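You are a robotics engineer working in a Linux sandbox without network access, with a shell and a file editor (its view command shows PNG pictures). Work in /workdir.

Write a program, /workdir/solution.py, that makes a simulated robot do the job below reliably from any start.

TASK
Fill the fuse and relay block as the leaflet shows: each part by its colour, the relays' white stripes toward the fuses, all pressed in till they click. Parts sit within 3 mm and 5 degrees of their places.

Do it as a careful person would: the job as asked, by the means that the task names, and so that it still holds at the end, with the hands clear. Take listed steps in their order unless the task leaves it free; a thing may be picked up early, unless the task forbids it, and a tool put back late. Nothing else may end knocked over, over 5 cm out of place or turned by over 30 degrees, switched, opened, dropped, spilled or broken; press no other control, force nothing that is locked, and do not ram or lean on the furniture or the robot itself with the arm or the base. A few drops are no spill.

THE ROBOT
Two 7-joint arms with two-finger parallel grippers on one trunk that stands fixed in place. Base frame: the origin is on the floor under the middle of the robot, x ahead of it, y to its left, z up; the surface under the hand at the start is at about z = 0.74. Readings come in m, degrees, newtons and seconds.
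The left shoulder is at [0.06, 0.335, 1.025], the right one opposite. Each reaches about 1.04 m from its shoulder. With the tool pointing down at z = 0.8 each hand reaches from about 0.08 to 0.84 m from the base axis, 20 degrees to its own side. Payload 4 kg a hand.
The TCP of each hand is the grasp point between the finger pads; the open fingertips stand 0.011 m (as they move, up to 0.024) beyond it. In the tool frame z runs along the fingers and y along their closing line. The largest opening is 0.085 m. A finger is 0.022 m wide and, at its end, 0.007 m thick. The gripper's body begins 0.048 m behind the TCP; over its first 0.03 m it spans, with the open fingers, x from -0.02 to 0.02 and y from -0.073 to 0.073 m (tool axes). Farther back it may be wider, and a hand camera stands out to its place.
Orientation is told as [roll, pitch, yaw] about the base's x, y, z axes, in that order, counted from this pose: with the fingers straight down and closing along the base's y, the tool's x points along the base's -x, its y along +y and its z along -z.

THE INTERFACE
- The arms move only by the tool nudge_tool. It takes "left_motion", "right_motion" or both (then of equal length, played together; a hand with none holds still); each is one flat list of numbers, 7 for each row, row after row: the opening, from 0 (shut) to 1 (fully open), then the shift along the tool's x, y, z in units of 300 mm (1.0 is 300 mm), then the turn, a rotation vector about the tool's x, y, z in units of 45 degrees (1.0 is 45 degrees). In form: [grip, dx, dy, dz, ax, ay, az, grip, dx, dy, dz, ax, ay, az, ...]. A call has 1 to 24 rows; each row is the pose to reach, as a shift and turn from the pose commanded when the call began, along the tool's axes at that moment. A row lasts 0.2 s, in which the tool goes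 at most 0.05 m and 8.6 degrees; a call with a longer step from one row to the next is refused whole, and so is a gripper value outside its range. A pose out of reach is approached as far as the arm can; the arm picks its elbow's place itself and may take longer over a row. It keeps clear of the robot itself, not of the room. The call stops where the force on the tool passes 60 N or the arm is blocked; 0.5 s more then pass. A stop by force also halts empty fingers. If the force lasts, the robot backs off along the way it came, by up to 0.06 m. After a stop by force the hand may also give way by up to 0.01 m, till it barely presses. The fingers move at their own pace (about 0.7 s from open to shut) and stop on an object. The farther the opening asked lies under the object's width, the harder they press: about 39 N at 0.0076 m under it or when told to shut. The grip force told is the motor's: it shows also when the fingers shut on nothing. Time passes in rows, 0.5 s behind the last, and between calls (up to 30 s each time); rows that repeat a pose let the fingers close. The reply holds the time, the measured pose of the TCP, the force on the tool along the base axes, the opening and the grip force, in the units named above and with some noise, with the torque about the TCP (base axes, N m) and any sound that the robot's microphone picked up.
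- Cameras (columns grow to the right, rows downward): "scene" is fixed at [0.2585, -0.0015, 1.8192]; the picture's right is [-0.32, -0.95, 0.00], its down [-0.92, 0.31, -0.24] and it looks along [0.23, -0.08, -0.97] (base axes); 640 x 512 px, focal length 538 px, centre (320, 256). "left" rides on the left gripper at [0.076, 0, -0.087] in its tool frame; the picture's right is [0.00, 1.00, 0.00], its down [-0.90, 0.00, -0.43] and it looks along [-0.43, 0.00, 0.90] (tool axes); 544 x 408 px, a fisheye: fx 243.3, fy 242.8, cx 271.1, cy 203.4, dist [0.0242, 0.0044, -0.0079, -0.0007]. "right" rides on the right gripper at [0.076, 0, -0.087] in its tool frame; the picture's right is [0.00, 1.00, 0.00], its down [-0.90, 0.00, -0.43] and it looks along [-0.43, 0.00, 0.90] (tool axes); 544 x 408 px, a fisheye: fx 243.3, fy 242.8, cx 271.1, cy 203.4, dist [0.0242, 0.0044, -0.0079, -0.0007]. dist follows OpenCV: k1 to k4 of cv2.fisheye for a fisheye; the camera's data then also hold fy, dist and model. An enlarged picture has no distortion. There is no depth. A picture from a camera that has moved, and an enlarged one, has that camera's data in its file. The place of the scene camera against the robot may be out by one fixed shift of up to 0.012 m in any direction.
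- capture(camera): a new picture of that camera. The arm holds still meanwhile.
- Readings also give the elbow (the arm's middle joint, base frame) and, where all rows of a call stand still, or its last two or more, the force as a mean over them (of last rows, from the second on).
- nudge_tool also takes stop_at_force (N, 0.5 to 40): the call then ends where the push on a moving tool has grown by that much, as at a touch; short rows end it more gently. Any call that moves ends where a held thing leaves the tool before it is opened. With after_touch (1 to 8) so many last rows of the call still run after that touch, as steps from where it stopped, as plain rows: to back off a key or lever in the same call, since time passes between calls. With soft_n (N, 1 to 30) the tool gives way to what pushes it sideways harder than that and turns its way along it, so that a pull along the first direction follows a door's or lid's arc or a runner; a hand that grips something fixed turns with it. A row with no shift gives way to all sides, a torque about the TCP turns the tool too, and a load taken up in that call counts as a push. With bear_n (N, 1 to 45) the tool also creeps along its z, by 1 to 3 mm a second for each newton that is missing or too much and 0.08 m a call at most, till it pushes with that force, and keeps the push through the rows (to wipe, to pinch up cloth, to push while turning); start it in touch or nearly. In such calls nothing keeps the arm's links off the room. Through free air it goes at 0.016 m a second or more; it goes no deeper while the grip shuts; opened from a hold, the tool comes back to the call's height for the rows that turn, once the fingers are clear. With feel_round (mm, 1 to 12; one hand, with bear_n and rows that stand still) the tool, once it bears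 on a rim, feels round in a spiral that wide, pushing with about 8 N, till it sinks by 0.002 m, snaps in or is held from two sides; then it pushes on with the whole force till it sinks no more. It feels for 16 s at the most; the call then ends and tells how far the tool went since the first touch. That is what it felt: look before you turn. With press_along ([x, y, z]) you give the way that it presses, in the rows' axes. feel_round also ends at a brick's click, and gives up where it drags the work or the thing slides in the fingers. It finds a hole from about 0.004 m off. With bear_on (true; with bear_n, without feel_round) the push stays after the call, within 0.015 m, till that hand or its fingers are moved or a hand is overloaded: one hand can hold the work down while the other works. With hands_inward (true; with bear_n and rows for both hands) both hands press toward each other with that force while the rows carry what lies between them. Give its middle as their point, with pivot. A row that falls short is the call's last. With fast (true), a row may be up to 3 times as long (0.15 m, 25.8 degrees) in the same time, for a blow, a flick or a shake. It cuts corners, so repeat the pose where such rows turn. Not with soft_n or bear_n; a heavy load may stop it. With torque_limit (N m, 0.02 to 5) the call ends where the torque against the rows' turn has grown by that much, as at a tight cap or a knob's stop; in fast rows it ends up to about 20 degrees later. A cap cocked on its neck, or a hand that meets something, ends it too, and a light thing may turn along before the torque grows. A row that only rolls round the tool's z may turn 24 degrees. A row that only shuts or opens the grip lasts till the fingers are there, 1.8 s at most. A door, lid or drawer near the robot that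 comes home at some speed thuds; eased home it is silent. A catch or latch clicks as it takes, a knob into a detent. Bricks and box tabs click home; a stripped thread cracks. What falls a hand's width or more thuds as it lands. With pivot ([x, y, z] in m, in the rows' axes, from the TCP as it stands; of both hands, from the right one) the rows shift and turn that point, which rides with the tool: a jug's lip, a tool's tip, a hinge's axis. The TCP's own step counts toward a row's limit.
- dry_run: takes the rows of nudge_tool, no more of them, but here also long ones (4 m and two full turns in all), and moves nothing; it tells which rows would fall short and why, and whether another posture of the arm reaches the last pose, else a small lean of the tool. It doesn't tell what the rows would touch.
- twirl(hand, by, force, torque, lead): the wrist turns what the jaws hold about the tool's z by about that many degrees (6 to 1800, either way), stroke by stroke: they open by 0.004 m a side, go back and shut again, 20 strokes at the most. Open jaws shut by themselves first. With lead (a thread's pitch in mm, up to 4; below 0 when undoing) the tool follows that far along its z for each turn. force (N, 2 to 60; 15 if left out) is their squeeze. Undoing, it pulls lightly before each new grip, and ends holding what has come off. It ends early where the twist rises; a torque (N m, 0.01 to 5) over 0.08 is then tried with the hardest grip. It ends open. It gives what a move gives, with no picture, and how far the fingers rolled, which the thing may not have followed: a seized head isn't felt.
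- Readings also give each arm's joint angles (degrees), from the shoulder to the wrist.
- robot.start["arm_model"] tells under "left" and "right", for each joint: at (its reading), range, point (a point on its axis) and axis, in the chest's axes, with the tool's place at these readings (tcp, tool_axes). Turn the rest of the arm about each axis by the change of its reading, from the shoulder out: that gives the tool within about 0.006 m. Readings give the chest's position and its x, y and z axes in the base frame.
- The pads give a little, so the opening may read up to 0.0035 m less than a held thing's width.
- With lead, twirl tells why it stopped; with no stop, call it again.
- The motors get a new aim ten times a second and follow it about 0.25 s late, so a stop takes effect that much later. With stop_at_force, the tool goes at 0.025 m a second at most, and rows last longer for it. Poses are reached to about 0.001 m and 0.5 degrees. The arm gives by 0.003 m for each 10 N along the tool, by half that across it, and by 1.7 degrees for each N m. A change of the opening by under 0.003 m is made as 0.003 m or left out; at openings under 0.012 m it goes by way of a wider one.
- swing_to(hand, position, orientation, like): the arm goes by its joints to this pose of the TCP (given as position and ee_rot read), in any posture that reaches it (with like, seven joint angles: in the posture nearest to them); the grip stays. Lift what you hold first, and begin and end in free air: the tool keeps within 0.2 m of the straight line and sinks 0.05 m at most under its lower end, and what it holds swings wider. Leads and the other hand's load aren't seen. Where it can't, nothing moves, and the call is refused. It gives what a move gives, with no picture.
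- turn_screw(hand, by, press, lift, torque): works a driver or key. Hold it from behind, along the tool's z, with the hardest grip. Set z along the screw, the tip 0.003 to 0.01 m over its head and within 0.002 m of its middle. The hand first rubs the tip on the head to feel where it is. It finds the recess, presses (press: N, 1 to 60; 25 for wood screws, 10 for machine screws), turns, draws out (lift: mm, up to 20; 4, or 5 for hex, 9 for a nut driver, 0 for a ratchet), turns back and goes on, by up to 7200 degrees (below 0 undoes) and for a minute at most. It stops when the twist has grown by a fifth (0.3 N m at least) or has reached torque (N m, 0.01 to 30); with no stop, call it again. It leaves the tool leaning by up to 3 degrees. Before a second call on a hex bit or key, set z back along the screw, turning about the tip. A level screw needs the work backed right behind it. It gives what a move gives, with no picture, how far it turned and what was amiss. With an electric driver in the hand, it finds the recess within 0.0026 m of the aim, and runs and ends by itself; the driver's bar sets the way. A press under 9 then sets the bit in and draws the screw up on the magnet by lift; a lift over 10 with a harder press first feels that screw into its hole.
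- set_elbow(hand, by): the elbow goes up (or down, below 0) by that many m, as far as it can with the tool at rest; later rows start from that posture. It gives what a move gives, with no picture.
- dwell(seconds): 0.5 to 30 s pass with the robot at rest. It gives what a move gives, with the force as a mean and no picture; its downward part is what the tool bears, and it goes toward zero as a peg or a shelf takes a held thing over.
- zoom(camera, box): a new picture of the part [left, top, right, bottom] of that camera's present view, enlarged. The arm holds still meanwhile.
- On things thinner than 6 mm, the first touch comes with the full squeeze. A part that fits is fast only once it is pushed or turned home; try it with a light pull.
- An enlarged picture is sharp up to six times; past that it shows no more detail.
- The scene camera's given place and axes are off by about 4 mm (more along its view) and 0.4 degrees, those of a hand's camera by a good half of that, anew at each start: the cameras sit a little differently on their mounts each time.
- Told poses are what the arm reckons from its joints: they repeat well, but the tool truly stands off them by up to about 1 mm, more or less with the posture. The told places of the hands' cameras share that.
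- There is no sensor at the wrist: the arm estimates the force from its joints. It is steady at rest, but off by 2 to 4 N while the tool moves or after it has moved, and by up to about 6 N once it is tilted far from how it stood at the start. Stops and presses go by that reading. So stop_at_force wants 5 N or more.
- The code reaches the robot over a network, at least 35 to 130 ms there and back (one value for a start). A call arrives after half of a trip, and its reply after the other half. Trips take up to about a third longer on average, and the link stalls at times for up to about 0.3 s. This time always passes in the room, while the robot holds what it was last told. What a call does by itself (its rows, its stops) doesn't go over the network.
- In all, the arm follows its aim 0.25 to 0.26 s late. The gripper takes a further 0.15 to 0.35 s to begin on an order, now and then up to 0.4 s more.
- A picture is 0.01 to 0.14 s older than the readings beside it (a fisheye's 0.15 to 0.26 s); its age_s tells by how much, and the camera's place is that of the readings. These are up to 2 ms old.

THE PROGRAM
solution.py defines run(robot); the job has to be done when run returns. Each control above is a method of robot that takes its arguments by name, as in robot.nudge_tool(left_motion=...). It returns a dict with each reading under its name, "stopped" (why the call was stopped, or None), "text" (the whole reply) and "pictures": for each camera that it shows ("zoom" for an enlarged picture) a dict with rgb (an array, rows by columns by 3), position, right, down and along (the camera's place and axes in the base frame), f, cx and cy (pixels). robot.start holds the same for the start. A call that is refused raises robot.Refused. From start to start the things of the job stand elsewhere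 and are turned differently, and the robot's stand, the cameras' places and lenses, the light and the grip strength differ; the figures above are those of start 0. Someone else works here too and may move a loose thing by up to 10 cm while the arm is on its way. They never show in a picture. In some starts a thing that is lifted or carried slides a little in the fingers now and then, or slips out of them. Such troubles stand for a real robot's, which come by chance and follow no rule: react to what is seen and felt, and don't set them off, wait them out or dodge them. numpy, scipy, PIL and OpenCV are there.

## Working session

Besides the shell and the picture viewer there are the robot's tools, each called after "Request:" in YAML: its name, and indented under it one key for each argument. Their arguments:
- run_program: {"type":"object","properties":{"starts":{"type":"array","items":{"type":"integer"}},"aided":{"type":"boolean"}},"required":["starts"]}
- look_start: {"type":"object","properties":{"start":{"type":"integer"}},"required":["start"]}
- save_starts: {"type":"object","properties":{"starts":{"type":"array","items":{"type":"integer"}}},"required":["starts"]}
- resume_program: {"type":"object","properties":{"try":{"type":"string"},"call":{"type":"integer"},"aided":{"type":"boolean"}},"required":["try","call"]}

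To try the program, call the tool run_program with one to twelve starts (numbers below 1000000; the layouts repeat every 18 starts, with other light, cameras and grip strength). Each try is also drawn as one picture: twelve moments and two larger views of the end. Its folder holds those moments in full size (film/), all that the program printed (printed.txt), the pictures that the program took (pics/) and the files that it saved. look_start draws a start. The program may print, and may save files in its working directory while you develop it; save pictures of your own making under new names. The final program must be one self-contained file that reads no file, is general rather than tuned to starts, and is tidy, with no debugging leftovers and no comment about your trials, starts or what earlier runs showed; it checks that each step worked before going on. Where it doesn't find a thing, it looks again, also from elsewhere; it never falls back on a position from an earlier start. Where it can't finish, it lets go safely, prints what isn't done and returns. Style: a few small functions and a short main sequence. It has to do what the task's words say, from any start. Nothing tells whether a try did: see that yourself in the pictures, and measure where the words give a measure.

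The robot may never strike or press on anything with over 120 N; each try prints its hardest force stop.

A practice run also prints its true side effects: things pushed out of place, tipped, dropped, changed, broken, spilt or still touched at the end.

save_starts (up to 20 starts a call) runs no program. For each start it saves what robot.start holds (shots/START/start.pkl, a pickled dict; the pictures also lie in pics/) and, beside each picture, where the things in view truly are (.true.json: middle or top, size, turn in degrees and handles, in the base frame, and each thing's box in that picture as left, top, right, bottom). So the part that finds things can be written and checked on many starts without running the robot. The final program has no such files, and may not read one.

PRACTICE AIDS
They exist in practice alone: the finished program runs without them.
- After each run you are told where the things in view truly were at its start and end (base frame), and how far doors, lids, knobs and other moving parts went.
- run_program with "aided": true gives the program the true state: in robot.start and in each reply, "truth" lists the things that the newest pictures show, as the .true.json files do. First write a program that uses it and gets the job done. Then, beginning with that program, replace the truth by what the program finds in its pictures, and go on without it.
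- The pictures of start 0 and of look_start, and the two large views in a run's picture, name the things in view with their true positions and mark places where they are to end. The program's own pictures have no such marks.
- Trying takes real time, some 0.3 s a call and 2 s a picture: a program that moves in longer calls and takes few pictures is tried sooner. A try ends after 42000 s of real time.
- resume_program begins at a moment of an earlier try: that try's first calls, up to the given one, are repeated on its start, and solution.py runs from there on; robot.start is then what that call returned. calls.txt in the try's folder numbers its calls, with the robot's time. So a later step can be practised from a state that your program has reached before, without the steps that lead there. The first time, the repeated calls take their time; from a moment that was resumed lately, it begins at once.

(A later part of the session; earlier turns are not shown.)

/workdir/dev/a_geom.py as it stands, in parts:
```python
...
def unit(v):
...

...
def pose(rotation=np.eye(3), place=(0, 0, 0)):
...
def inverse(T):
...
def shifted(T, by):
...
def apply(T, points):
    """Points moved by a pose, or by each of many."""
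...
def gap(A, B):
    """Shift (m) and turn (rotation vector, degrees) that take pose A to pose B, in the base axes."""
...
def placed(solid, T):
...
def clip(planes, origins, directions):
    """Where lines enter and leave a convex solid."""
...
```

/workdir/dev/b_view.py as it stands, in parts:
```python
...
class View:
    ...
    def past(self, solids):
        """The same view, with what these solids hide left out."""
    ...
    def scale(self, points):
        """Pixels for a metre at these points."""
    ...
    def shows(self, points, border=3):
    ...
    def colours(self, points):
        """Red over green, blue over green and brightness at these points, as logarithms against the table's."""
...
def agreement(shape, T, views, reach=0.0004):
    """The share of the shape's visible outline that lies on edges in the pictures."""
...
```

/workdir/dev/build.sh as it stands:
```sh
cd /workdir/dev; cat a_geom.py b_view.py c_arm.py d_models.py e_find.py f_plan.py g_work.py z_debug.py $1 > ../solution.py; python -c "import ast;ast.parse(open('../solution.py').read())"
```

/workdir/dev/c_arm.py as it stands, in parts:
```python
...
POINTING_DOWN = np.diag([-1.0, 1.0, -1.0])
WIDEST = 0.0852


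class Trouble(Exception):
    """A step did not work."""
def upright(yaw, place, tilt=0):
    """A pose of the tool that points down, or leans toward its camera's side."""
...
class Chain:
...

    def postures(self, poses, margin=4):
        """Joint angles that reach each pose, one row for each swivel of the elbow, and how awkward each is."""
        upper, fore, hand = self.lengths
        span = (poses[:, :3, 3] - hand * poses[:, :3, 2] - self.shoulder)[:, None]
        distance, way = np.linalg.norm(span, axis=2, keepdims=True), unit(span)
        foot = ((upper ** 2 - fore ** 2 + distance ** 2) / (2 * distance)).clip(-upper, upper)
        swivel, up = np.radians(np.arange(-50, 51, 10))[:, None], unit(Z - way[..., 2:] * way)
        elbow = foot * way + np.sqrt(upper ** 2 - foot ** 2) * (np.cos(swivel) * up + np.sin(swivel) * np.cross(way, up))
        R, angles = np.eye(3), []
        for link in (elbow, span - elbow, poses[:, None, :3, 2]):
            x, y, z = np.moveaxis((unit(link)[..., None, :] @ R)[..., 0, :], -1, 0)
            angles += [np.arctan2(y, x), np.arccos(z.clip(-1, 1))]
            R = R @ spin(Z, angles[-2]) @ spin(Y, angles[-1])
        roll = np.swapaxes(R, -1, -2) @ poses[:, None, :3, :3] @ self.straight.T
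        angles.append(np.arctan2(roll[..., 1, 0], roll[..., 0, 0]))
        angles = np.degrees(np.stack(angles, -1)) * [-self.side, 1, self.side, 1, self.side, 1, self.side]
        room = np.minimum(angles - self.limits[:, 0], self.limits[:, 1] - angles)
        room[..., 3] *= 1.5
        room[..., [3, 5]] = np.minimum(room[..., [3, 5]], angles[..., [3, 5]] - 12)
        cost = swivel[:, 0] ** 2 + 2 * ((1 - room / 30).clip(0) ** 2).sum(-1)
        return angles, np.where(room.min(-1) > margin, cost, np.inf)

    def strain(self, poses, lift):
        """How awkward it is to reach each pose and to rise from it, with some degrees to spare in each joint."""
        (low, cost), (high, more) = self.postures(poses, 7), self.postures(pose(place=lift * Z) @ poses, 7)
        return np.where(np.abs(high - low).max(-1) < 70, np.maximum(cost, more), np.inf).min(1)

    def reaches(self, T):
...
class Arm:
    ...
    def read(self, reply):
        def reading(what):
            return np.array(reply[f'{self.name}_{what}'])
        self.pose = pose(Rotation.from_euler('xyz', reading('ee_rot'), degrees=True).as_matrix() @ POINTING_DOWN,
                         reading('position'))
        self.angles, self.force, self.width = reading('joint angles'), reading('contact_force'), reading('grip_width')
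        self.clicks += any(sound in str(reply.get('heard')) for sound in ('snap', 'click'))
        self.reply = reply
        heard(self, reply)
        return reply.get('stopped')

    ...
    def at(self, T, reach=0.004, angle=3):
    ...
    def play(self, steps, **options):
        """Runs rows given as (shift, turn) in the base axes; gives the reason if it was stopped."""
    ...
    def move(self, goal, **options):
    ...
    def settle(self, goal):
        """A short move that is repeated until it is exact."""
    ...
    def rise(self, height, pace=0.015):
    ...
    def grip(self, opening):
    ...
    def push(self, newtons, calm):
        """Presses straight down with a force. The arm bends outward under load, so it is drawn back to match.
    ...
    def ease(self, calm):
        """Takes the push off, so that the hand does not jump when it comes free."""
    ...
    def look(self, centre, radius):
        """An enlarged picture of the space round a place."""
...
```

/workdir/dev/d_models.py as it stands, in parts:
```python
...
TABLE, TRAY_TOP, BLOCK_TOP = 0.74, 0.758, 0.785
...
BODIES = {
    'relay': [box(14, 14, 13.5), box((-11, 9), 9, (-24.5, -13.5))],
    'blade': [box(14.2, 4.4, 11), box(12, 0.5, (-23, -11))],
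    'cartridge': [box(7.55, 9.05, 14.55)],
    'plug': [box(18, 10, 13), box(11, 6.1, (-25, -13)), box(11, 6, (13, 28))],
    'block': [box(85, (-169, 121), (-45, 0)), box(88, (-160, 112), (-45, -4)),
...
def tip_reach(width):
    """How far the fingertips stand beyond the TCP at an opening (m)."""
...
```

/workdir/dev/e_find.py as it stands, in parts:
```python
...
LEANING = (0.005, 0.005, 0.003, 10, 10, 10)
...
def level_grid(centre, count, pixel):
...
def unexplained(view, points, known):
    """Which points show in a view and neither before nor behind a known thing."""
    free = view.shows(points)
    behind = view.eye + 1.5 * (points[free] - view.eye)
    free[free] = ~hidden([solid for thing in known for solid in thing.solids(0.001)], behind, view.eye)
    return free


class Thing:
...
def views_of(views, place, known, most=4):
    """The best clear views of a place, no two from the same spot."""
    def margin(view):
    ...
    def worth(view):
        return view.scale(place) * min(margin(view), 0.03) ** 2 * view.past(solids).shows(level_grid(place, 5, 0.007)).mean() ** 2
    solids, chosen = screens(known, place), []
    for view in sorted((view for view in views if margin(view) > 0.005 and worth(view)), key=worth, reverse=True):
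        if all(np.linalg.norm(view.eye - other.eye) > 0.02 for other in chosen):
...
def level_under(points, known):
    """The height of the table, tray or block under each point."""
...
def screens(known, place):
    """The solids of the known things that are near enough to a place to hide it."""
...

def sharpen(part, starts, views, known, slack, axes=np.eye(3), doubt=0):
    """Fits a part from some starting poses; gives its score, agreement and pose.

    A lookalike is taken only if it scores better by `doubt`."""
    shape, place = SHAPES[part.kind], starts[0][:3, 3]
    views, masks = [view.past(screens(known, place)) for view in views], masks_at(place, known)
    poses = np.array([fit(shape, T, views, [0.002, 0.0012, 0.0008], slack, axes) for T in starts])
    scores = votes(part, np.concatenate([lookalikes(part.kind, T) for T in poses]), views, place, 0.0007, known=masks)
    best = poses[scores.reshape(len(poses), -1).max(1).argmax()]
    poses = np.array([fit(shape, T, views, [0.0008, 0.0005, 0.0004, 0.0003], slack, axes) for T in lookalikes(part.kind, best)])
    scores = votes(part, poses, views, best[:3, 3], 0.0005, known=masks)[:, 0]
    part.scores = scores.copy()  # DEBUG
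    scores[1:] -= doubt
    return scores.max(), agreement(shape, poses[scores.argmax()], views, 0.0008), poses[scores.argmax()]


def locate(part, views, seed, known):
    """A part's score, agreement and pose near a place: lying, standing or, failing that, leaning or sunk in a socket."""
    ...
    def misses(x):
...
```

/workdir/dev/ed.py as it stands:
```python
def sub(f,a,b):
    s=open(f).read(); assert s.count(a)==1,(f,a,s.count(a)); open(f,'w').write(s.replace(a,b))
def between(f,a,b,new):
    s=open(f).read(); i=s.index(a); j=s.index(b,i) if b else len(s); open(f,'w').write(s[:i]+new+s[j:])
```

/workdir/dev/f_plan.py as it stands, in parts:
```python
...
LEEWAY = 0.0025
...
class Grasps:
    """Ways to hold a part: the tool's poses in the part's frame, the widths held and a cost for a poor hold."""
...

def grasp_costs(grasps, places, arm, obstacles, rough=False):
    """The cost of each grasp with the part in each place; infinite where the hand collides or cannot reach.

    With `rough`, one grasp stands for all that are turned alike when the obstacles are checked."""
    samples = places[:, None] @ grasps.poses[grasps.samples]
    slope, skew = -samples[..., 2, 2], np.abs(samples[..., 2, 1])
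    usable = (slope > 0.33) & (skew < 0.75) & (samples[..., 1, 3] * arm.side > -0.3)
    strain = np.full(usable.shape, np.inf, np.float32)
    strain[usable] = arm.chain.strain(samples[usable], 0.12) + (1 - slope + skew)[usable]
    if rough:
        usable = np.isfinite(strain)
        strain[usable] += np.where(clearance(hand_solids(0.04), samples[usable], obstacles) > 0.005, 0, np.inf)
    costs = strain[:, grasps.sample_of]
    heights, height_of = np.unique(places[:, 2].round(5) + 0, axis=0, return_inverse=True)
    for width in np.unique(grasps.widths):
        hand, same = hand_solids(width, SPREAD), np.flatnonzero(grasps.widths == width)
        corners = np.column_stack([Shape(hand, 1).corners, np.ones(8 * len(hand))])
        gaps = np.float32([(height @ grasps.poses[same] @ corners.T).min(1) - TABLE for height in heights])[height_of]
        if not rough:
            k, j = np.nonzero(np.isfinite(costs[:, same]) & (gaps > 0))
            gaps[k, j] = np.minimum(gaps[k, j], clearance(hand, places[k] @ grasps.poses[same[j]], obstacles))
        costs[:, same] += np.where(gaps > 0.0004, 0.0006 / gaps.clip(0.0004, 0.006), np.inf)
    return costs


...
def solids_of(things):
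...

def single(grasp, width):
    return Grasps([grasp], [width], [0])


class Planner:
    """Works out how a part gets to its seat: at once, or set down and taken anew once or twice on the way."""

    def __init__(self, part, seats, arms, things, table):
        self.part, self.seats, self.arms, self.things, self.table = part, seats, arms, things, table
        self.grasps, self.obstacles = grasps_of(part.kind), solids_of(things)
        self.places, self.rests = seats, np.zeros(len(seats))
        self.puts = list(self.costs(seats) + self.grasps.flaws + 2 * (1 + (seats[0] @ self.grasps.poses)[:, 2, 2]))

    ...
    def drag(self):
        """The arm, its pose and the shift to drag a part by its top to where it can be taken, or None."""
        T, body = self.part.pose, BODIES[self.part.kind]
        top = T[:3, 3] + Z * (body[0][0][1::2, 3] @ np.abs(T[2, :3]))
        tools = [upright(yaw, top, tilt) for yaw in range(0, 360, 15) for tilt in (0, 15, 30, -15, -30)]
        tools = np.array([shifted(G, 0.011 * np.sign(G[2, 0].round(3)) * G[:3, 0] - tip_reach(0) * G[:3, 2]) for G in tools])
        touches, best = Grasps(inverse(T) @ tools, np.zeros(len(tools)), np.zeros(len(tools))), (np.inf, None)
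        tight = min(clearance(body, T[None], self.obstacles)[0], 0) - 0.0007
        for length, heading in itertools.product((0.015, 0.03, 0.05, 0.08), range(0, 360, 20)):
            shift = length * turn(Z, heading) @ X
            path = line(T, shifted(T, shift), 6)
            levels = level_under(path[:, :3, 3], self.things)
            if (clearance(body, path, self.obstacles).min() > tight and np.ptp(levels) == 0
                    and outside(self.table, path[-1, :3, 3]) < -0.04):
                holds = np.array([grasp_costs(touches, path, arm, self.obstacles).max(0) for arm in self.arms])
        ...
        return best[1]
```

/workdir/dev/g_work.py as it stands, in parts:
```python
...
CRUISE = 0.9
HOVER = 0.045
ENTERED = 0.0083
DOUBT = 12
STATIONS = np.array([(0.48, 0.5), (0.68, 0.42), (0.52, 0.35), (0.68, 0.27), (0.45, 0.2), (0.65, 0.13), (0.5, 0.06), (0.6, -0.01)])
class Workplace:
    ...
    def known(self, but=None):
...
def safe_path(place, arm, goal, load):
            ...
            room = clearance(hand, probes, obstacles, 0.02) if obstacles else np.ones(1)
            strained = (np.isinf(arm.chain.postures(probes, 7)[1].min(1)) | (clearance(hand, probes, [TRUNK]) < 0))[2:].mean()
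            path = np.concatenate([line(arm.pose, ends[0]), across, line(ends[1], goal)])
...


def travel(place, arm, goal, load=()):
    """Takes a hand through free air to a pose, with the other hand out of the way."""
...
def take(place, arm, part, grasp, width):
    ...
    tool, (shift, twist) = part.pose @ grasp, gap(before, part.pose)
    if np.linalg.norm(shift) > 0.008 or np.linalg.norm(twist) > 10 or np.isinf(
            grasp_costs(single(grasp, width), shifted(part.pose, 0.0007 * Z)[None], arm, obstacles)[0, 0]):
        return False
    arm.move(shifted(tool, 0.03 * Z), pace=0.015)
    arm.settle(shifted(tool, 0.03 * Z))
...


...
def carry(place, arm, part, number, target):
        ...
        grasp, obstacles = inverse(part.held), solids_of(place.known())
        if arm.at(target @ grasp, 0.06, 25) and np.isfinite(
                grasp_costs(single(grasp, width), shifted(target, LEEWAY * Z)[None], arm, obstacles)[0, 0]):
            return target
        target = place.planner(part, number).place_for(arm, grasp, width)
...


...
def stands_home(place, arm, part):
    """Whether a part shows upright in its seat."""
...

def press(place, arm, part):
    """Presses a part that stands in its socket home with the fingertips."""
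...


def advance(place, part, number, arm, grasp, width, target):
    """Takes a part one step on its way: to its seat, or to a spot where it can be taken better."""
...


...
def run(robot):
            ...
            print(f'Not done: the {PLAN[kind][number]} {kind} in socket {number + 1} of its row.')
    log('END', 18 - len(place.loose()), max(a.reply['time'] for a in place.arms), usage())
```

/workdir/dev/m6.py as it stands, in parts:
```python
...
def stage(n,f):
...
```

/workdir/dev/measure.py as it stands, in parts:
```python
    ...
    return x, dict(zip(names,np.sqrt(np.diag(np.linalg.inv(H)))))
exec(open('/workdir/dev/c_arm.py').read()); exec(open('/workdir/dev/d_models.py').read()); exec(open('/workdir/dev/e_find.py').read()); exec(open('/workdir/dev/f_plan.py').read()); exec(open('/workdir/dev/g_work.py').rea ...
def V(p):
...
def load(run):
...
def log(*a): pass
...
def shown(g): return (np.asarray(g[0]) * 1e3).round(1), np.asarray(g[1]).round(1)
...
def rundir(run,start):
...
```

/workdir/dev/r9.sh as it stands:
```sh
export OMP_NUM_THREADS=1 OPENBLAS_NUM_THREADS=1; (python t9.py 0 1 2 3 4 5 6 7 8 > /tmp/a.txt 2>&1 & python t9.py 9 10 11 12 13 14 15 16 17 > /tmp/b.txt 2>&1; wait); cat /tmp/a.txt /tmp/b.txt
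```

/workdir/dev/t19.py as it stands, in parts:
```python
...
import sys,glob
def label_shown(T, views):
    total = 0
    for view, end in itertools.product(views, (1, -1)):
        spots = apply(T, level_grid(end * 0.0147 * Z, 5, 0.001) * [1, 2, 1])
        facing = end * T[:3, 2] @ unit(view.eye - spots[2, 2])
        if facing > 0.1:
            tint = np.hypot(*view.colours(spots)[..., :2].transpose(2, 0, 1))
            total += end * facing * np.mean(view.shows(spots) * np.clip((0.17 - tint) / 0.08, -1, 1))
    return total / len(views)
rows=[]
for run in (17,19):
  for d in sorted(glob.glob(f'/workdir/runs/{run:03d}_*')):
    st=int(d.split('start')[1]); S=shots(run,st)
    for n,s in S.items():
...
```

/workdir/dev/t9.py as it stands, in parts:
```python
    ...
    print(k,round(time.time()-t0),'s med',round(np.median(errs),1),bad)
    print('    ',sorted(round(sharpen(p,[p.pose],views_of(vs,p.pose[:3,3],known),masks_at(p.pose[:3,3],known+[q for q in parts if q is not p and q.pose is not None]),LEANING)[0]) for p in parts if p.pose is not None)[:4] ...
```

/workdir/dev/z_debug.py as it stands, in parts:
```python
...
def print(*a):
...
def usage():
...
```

```bash
cd /workdir/dev; cat > p4.py <<'E'
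from ed import *
sub('e_find.py','''def sharpen(part,''','''def label_shown(T, views):
    """Above zero where a cartridge shows its label at the top and none at the foot; below zero for the reverse."""
    total = 0
    for view, end in itertools.product(views, (1, -1)):
        spots = apply(T, level_grid(end * 0.0147 * Z, 5, 0.001) * [1, 2, 1])
        facing = end * T[:3, 2] @ unit(view.eye - spots[2, 2])
        if facing > 0.1:
            tint = np.linalg.norm(view.colours(spots)[..., :2], axis=2)
            total += end * facing * np.mean(view.shows(spots) * np.clip((0.17 - tint) / 0.08, -1, 1))
    return total / len(views)


def sharpen(part,''')
sub('e_find.py','''    part.scores = scores.copy()  # DEBUG
    scores[1:] -= doubt
    return scores.max(), agreement(shape, poses[scores.argmax()], views, 0.0008), poses[scores.argmax()]
''','''    labels = [100 * label_shown(T, views) if part.kind == 'cartridge' else 0 for T in poses]
    best = np.argmax(scores + labels - doubt * (np.arange(len(poses)) > 0))
    return scores[best], agreement(shape, poses[best], views, 0.0008), poses[best]
''')
sub('g_work.py','DOUBT = 12','DOUBT = 22')
# margins
sub('c_arm.py','''    def strain(self, poses, lift):
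        """How awkward it is to reach each pose and to rise from it, with some degrees to spare in each joint."""
        (low, cost), (high, more) = self.postures(poses, 7), self.postures(pose(place=lift * Z) @ poses, 7)
''','''    def strain(self, poses, lift, margin=PLANNED):
        """How awkward it is to reach each pose and to rise from it."""
        (low, cost), (high, more) = self.postures(poses, margin), self.postures(pose(place=lift * Z) @ poses, margin)
''')
sub('c_arm.py','def postures(self, poses, margin=4):','def postures(self, poses, margin=NEEDED):')
sub('c_arm.py','WIDEST = 0.0852\n','WIDEST = 0.0852\nPLANNED, NEEDED = 7, 4  # degrees to spare in each joint\n')
sub('g_work.py','arm.chain.postures(probes, 7)','arm.chain.postures(probes, PLANNED)')
sub('f_plan.py','def grasp_costs(grasps, places, arm, obstacles, rough=False):','def grasp_costs(grasps, places, arm, obstacles, rough=False, margin=PLANNED):')
sub('f_plan.py','arm.chain.strain(samples[usable], 0.12)','arm.chain.strain(samples[usable], 0.12, margin)')
sub('f_plan.py','''class Planner:''','''def suits(arm, grasp, width, place, obstacles):
    """Whether an arm can hold a part so in a place."""
    return np.isfinite(grasp_costs(single(grasp, width), place[None], arm, obstacles, margin=NEEDED + 0.5)[0, 0])


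class Planner:''')
sub('g_work.py','''    if np.linalg.norm(shift) > 0.008 or np.linalg.norm(twist) > 10 or np.isinf(
            grasp_costs(single(grasp, width), shifted(part.pose, 0.0007 * Z)[None], arm, obstacles)[0, 0]):
        return False
''','''    if np.linalg.norm(shift) > 0.008 or np.linalg.norm(twist) > 10:
        return False
    if not suits(arm, grasp, width, shifted(part.pose, 0.0007 * Z), obstacles):
        part.misses.append(tool[:3, :3])
        return False
''')
sub('g_work.py','''        if arm.at(target @ grasp, 0.06, 25) and np.isfinite(
                grasp_costs(single(grasp, width), shifted(target, LEEWAY * Z)[None], arm, obstacles)[0, 0]):
''','''        if arm.at(target @ grasp, 0.055, 22) and suits(arm, grasp, width, shifted(target, LEEWAY * Z), obstacles):
''')
between('g_work.py','def press(','def advance(','''def fingertips(top, yaws, tilts, width=0):
    """Poses of the tool in which the lowest edge or the ends of the fingers touch a point."""
    tools = [upright(yaw, top, tilt) for yaw in yaws for tilt in tilts]
    return np.array([shifted(G, 0.011 * np.sign(G[2, 0].round(3)) * G[:3, 0] - tip_reach(width) * G[:3, 2]) for G in tools])


def press(place, arm, part):
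    """Presses a part that stands in its socket home and square with the fingertips; a plug beside its wires."""
    width, step = (0.025, 180) if part.kind == 'plug' else (0, 45)
    top = BODIES[part.kind][0][0][5, 3] * Z
    tools = fingertips(top, range(90, 450, step), (0,) if part.seated else (0, 8, -8, 15, -15), width)
    touches, obstacles = Grasps(tools, [width] * len(tools), np.zeros(len(tools))), solids_of(place.known(part))
    costs = np.array([grasp_costs(touches, part.pose[None], each, obstacles)[0] + (each is not arm) for each in place.arms])
    costs += 30 * np.abs(tools[:, 2, 0]) + np.abs(tools[:, 0, 0] * tools[:, 1, 0])
    if np.isinf(costs.min()):
        log(' no press')
        return
    best, tool = np.unravel_index(costs.argmin(), costs.shape)
    arm, tool = place.arms[best], part.pose @ tools[tool]
    arm.grip(width)
    travel(place, arm, shifted(tool, HOVER * Z))
    log(' before', stands_home(place, arm, part), part.seated)
    arm.settle(shifted(tool, 0.02 * Z))
    clicks, calm = arm.clicks, arm.force
    arm.move(shifted(tool, -0.003 * Z), pace=0.005, stop_at_force=8)
    log(' touch', *shown(gap(tool, arm.pose)), (arm.force - calm).round())
    for force in (10, 20, 32, 45):
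        part.seated |= arm.clicks > clicks
        if np.linalg.norm(gap(tool, arm.pose)[0][:2]) < 0.004 and (force < 40 or not part.seated):
            stopped = arm.push(force, calm)
            log(' press', force, *shown(gap(tool, arm.pose)), (arm.force - calm).round(), str(stopped or '')[30:90], arm.clicks - clicks)
    if not part.seated and arm.clicks == clicks and arm.force[2] > 40:
        arm.play([(-0.001 * k * Z, np.zeros(3)) for k in (2, 4, 6, 6, 6)])
        log(' more', *shown(gap(tool, arm.pose)), arm.force, arm.clicks - clicks)
    arm.ease(calm)
    arm.rise(HOVER)
    part.seated |= arm.clicks > clicks
    stands_home(place, arm, part)


''')
sub('f_plan.py','''        tools = [upright(yaw, top, tilt) for yaw in range(0, 360, 15) for tilt in (0, 15, 30, -15, -30)]
        tools = np.array([shifted(G, 0.011 * np.sign(G[2, 0].round(3)) * G[:3, 0] - tip_reach(0) * G[:3, 2]) for G in tools])
''','''        tools = fingertips(top, range(0, 360, 15), (0, 15, 30, -15, -30))
''')
s=open('g_work.py').read(); i=s.index('def fingertips('); j=s.index('def press('); f=s[i:j]; open('g_work.py','w').write(s[:i]+s[j:])
sub('f_plan.py','def single(',f+'def single(')
sub('c_arm.py','''        self.clicks += any(''','''        self.elbow = reading('elbow')
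        self.lowest = min(getattr(self, 'lowest', 9), self.elbow[2])  # DEBUG
        self.clicks += any(''')
sub('g_work.py',"max(a.reply['time'] for a in place.arms), usage())","max(a.reply['time'] for a in place.arms), usage(), 'elbows', *[a.lowest for a in place.arms])")
E
python p4.py; bash build.sh; python - <<'E'
import pickle,re
exec(open('/workdir/dev/measure.py').read())
for st,ns in ((85,(2,3,4,5,6)),(88,(2,))):
    for n in ns:
        d=pickle.load(open(rundir(19,st)+f'/survey{n}.pkl','rb')); e=pickle.load(open(rundir(19,st)+f'/survey{n-1}.pkl','rb'))
        for t in d['things']:
            if t[2] is not None and not t[3] and min(np.linalg.norm(t[2][:3,3]-u[2][:3,3]) for u in e['things'] if u[2] is not None)>.01: print(st,n,t[:2],t[2][:3,3],t[2][2,:3])
E
```

```text
85 3 ('blade', 'red') [ 0.457 -0.391  0.754] [-1.    -0.001 -0.003]
85 4 ('blade', 'green') [ 0.597 -0.242  0.745] [ 0.022  1.    -0.002]
85 5 ('blade', 'blue') [ 0.36  -0.132  0.745] [0.016 1.    0.024]
85 6 ('cartridge', 'yellow') [0.431 0.244 0.747] [-1.    -0.026 -0.004]
88 2 ('relay', 'black') [0.917 0.193 0.753] [ 0.011 -0.002 -1.   ]
```

```bash
cd /workdir/dev; sed -n '3p' measure.py >/dev/null; python - <<'E'
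from ed import *
s=open('t9.py').read(); i=s.index("    print('    ',sorted"); open('t9.py','w').write(s[:i].replace("bad)\n","bad,flush=True)\n"))
E
timeout 575 bash r9.sh
```

```text
0 56 s med 0.9 ['MISS grey relay', 'black relay [-98.  179.3 -12.8] tilt 90/0', 'blue relay [ 65.3 212.6 -12. ] tilt 90/0', 'yellow blade [137.2  20.1 -18.3] tilt 91/0', 'MISS orange blade', 'MISS green cartridge', 'MISS red cartridge']
1 38 s med 1.0 ['MISS grey relay', 'blue relay [151.5  83.  -12.1] tilt 90/0', 'yellow blade [279.8   9.4 -18.1] tilt 93/0', 'MISS blue blade', 'MISS red cartridge']
2 39 s med 1.0 ['black relay [147.9 -51.  -12.2] tilt 90/0', 'MISS grey relay', 'MISS yellow blade', 'MISS red blade', 'MISS green blade', 'MISS yellow blade', 'MISS blue blade', 'pink cartridge [ 74.9 408.2   0.4] tilt 90/90']
3 68 s med 0.8 ['MISS grey relay', 'yellow blade [185.8   5.  -18.4] tilt 92/0', 'pink cartridge [-218.8 -465.4  -16. ] tilt 91/90']
4 62 s med 1.0 ['black relay [141.7 -76.6 -12.6] tilt 90/0', 'MISS grey relay', 'yellow blade [245.7  43.6 -18.3] tilt 92/0', 'pink cartridge [ -96.4 -404.2  -17.1] tilt 90/90']
5 43 s med 0.8 ['MISS black relay', 'MISS blue relay', 'MISS grey relay', 'MISS black relay', 'MISS blue relay', 'yellow blade [ 98.5 120.  -18.2] tilt 91/0', 'MISS green blade', 'MISS orange blade']
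6 50 s med 0.8 ['MISS grey relay', 'black relay [-179.4  136.9  -12.9] tilt 90/0', 'MISS yellow blade', 'MISS yellow blade', 'MISS blue blade', 'MISS yellow cartridge']
7 41 s med 0.9 ['black relay [161.8 -50.2 -12.9] tilt 90/0', 'MISS grey relay', 'MISS yellow blade', 'MISS red blade', 'MISS yellow blade', 'MISS blue blade', 'pink cartridge [ -24.2 -391.8  -24.4] tilt 91/0', 'MISS yellow cartridge']
8 57 s med 0.7 ['MISS black relay', 'MISS blue relay', 'MISS grey relay', 'MISS black relay', 'MISS blue relay', 'MISS yellow blade', 'MISS green blade', 'MISS orange blade', 'MISS yellow blade']
9 50 s med 0.8 ['MISS black relay', 'MISS grey relay', 'MISS black relay', 'yellow blade [132.7 118.4 -18.3] tilt 93/0', 'MISS blue blade']
10 39 s med 0.8 ['MISS grey relay', 'black relay [-47.5 126.8 -12.7] tilt 90/0', 'yellow blade [145.2   3.5 -18.4] tilt 91/0', 'MISS red blade', 'MISS blue blade']
11 48 s med 1.0 ['MISS black relay', 'MISS grey relay', 'MISS black relay', 'MISS yellow blade', 'red blade [-1.9  0.1  0.7] tilt 90/90', 'MISS yellow blade', 'MISS blue blade', 'pink cartridge [144.2 405.4 -17.2] tilt 91/90']
12 54 s med 0.9 ['MISS black relay', 'MISS grey relay', 'MISS black relay', 'MISS yellow blade', 'MISS orange blade', 'MISS yellow blade', 'MISS yellow cartridge', 'MISS red cartridge']
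13 59 s med 0.8 ['MISS grey relay', 'blue relay [155.8   3.5 -12.4] tilt 89/0', 'yellow blade [107.9  23.3 -18.5] tilt 90/0', 'pink cartridge [ -64.5 -400.9  -10.1] tilt 179/90']
14 35 s med 0.7 ['black relay [ 66.7 -43.7   0. ] tilt 2/0', 'blue relay [  41.1 -225.2  -12.1] tilt 91/0', 'MISS grey relay', 'MISS yellow blade', 'MISS green blade', 'MISS yellow blade', 'MISS blue blade', 'MISS red cartridge']
15 58 s med 0.9 ['blue relay [  59.9 -189.5  -12.2] tilt 90/0', 'MISS grey relay', 'black relay [-64.5 114.2 -12.7] tilt 90/0', 'MISS yellow blade', 'MISS orange blade', 'MISS yellow blade', 'MISS green cartridge']
16 87 s med 0.7 ['blue relay [ 101.  -195.   -12.3] tilt 90/0', 'grey relay [  45.3 -126.9  -11. ] tilt 97/0', 'yellow blade [132.3 -42.9 -18.6] tilt 89/0', 'pink cartridge [-20.5 383.3  -8. ] tilt 73/90', 'MISS red cartridge']
17 63 s med 1.0 ['black relay [ 136.  -100.3  -12.9] tilt 90/0', 'MISS grey relay', 'yellow blade [200.5   4.7 -18.6] tilt 90/0']
```

```bash
cd /workdir/dev; python - <<'E'
from ed import *
sub('e_find.py','''        return view.scale(place) * min(margin(view), 0.03) ** 2 * view.past(solids).shows(level_grid(place, 5, 0.007)).mean() ** 2
    solids, chosen = screens(known, place), []
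''','''        return view.scale(place) * min(margin(view), 0.03) ** 2 * view.past(solids).shows(spots).mean() ** 2
    solids, spots, chosen = screens(known, place), level_grid(place, 5, 0.007), []
    spots[..., 2] = level_under(spots, known) + 0.01
''')
sub('e_find.py','''    free = view.shows(points)
    behind''','''    free = view.shows(points + 0.006 * unit(view.eye - points))
    behind''')
s=open('t9.py').read()+'''    print('    ',sorted((round(sharpen(p,[p.pose],views_of(vs,p.pose[:3,3],known),known+[q for q in parts if q is not p and q.pose is not None],LEANING)[0]),str(p)) for p in parts if p.pose is not None)[:3],flush=True)
'''; open('t9.py','w').write(s)
E
timeout 578 bash r9.sh; cat /tmp/a.txt /tmp/b.txt | wc -l
```

```text
30
```

```bash
cd /workdir/dev; sleep 100; cat /tmp/a.txt /tmp/b.txt; pgrep -af t9.py
```

```text
0 72 s med 0.7 []
     [(378, 'yellow blade'), (379, 'orange blade'), (423, 'yellow cartridge')]
1 61 s med 0.6 []
     [(293, 'blue blade'), (399, 'yellow blade'), (421, 'red cartridge')]
2 71 s med 0.8 []
     [(323, 'blue blade'), (357, 'green blade'), (359, 'yellow blade')]
3 78 s med 0.7 []
     [(255, 'red cartridge'), (324, 'yellow blade'), (427, 'orange blade')]
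4 63 s med 0.7 []
     [(337, 'red blade'), (392, 'yellow blade'), (402, 'red cartridge')]
5 56 s med 0.7 []
     [(343, 'green blade'), (370, 'orange blade'), (375, 'pink cartridge')]
6 56 s med 0.5 []
     [(361, 'blue blade'), (362, 'pink cartridge'), (363, 'yellow blade')]
7 63 s med 0.7 []
     [(332, 'pink cartridge'), (372, 'blue blade'), (411, 'red blade')]
9 69 s med 0.7 []
     [(360, 'blue blade'), (410, 'yellow blade'), (430, 'pink cartridge')]
10 61 s med 0.7 []
     [(359, 'blue blade'), (373, 'yellow blade'), (383, 'red blade')]
11 74 s med 0.6 ['red blade [-1.9  0.1  0.7] tilt 90/90']
     [(319, 'blue blade'), (376, 'yellow blade'), (411, 'yellow blade')]
12 76 s med 0.7 []
     [(314, 'orange blade'), (340, 'yellow blade'), (358, 'yellow blade')]
13 63 s med 0.6 []
     [(344, 'pink cartridge'), (351, 'yellow blade'), (402, 'yellow blade')]
14 53 s med 0.6 []
     [(323, 'green cartridge'), (340, 'green blade'), (357, 'blue blade')]
15 74 s med 0.7 []
     [(388, 'pink cartridge'), (393, 'orange blade'), (401, 'yellow blade')]
```

```bash
cd /workdir/dev; cat > y_drop.py <<'E'


_carry, _rng, _dropped = carry, np.random.default_rng(), set()
def carry(place, arm, part, number, target):
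    if target[2, 3] > BLOCK_TOP and id(part) not in _dropped:
        _dropped.add(id(part))
        if _rng.random() < 0.4:
            tool = target @ inverse(part.held)
            spot = tool[:3, 3] + [_rng.uniform(-0.02, 0.07), _rng.uniform(-0.07, 0.07), 0]
            tool = pose(tool[:3, :3], (*spot[:2], CRUISE))
            if arm.chain.reaches(tool):
                travel(place, arm, tool, [placed(solid, part.held) for solid in BODIES[part.kind]])
                arm.grip(arm.width + 0.012)
                arm.rise(0.01)
                v = arm.look(np.array([*spot[:2], 0.8]), 0.1)
                log('DROPPED', part, spot[:2], [(t['centre'], t.get('tilt')) for t in (_TRUTH[0]['things'] if isinstance(_TRUTH[0], dict) else _TRUTH[0]) if part.colour in t['name'] and part.kind in t['name']])
                raise Trouble(f'injected drop of the {part}')
    return _carry(place, arm, part, number, target)
E
python - <<'E'
import pickle
d=pickle.load(open('/workdir/runs/019_start85/survey3.pkl','rb')); t=d['truth']; print(type(t), (t['things'] if isinstance(t,dict) else t)[0])
E
export OMP_NUM_THREADS=1; python t9.py 8 17 > /tmp/a.txt & python t9.py 16 > /tmp/b.txt; wait; cat /tmp/a.txt /tmp/b.txt; bash build.sh y_drop.py
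```

```text
<class 'list'> {'name': 'black cube relay', 'centre': [0.641, -0.102, 0.793], 'size': [0.028, 0.028, 0.038], 'yaw': -90.0, 'tilt': 0, 'foot_top_z': [0.774, 0.812]}
8 83 s med 0.5 []
     [(348, 'yellow blade'), (353, 'yellow blade'), (370, 'orange blade')]
17 68 s med 0.9 []
     [(322, 'orange blade'), (371, 'yellow blade'), (430, 'pink cartridge')]
16 94 s med 0.6 []
     [(366, 'pink cartridge'), (410, 'yellow blade'), (424, 'green blade')]
```

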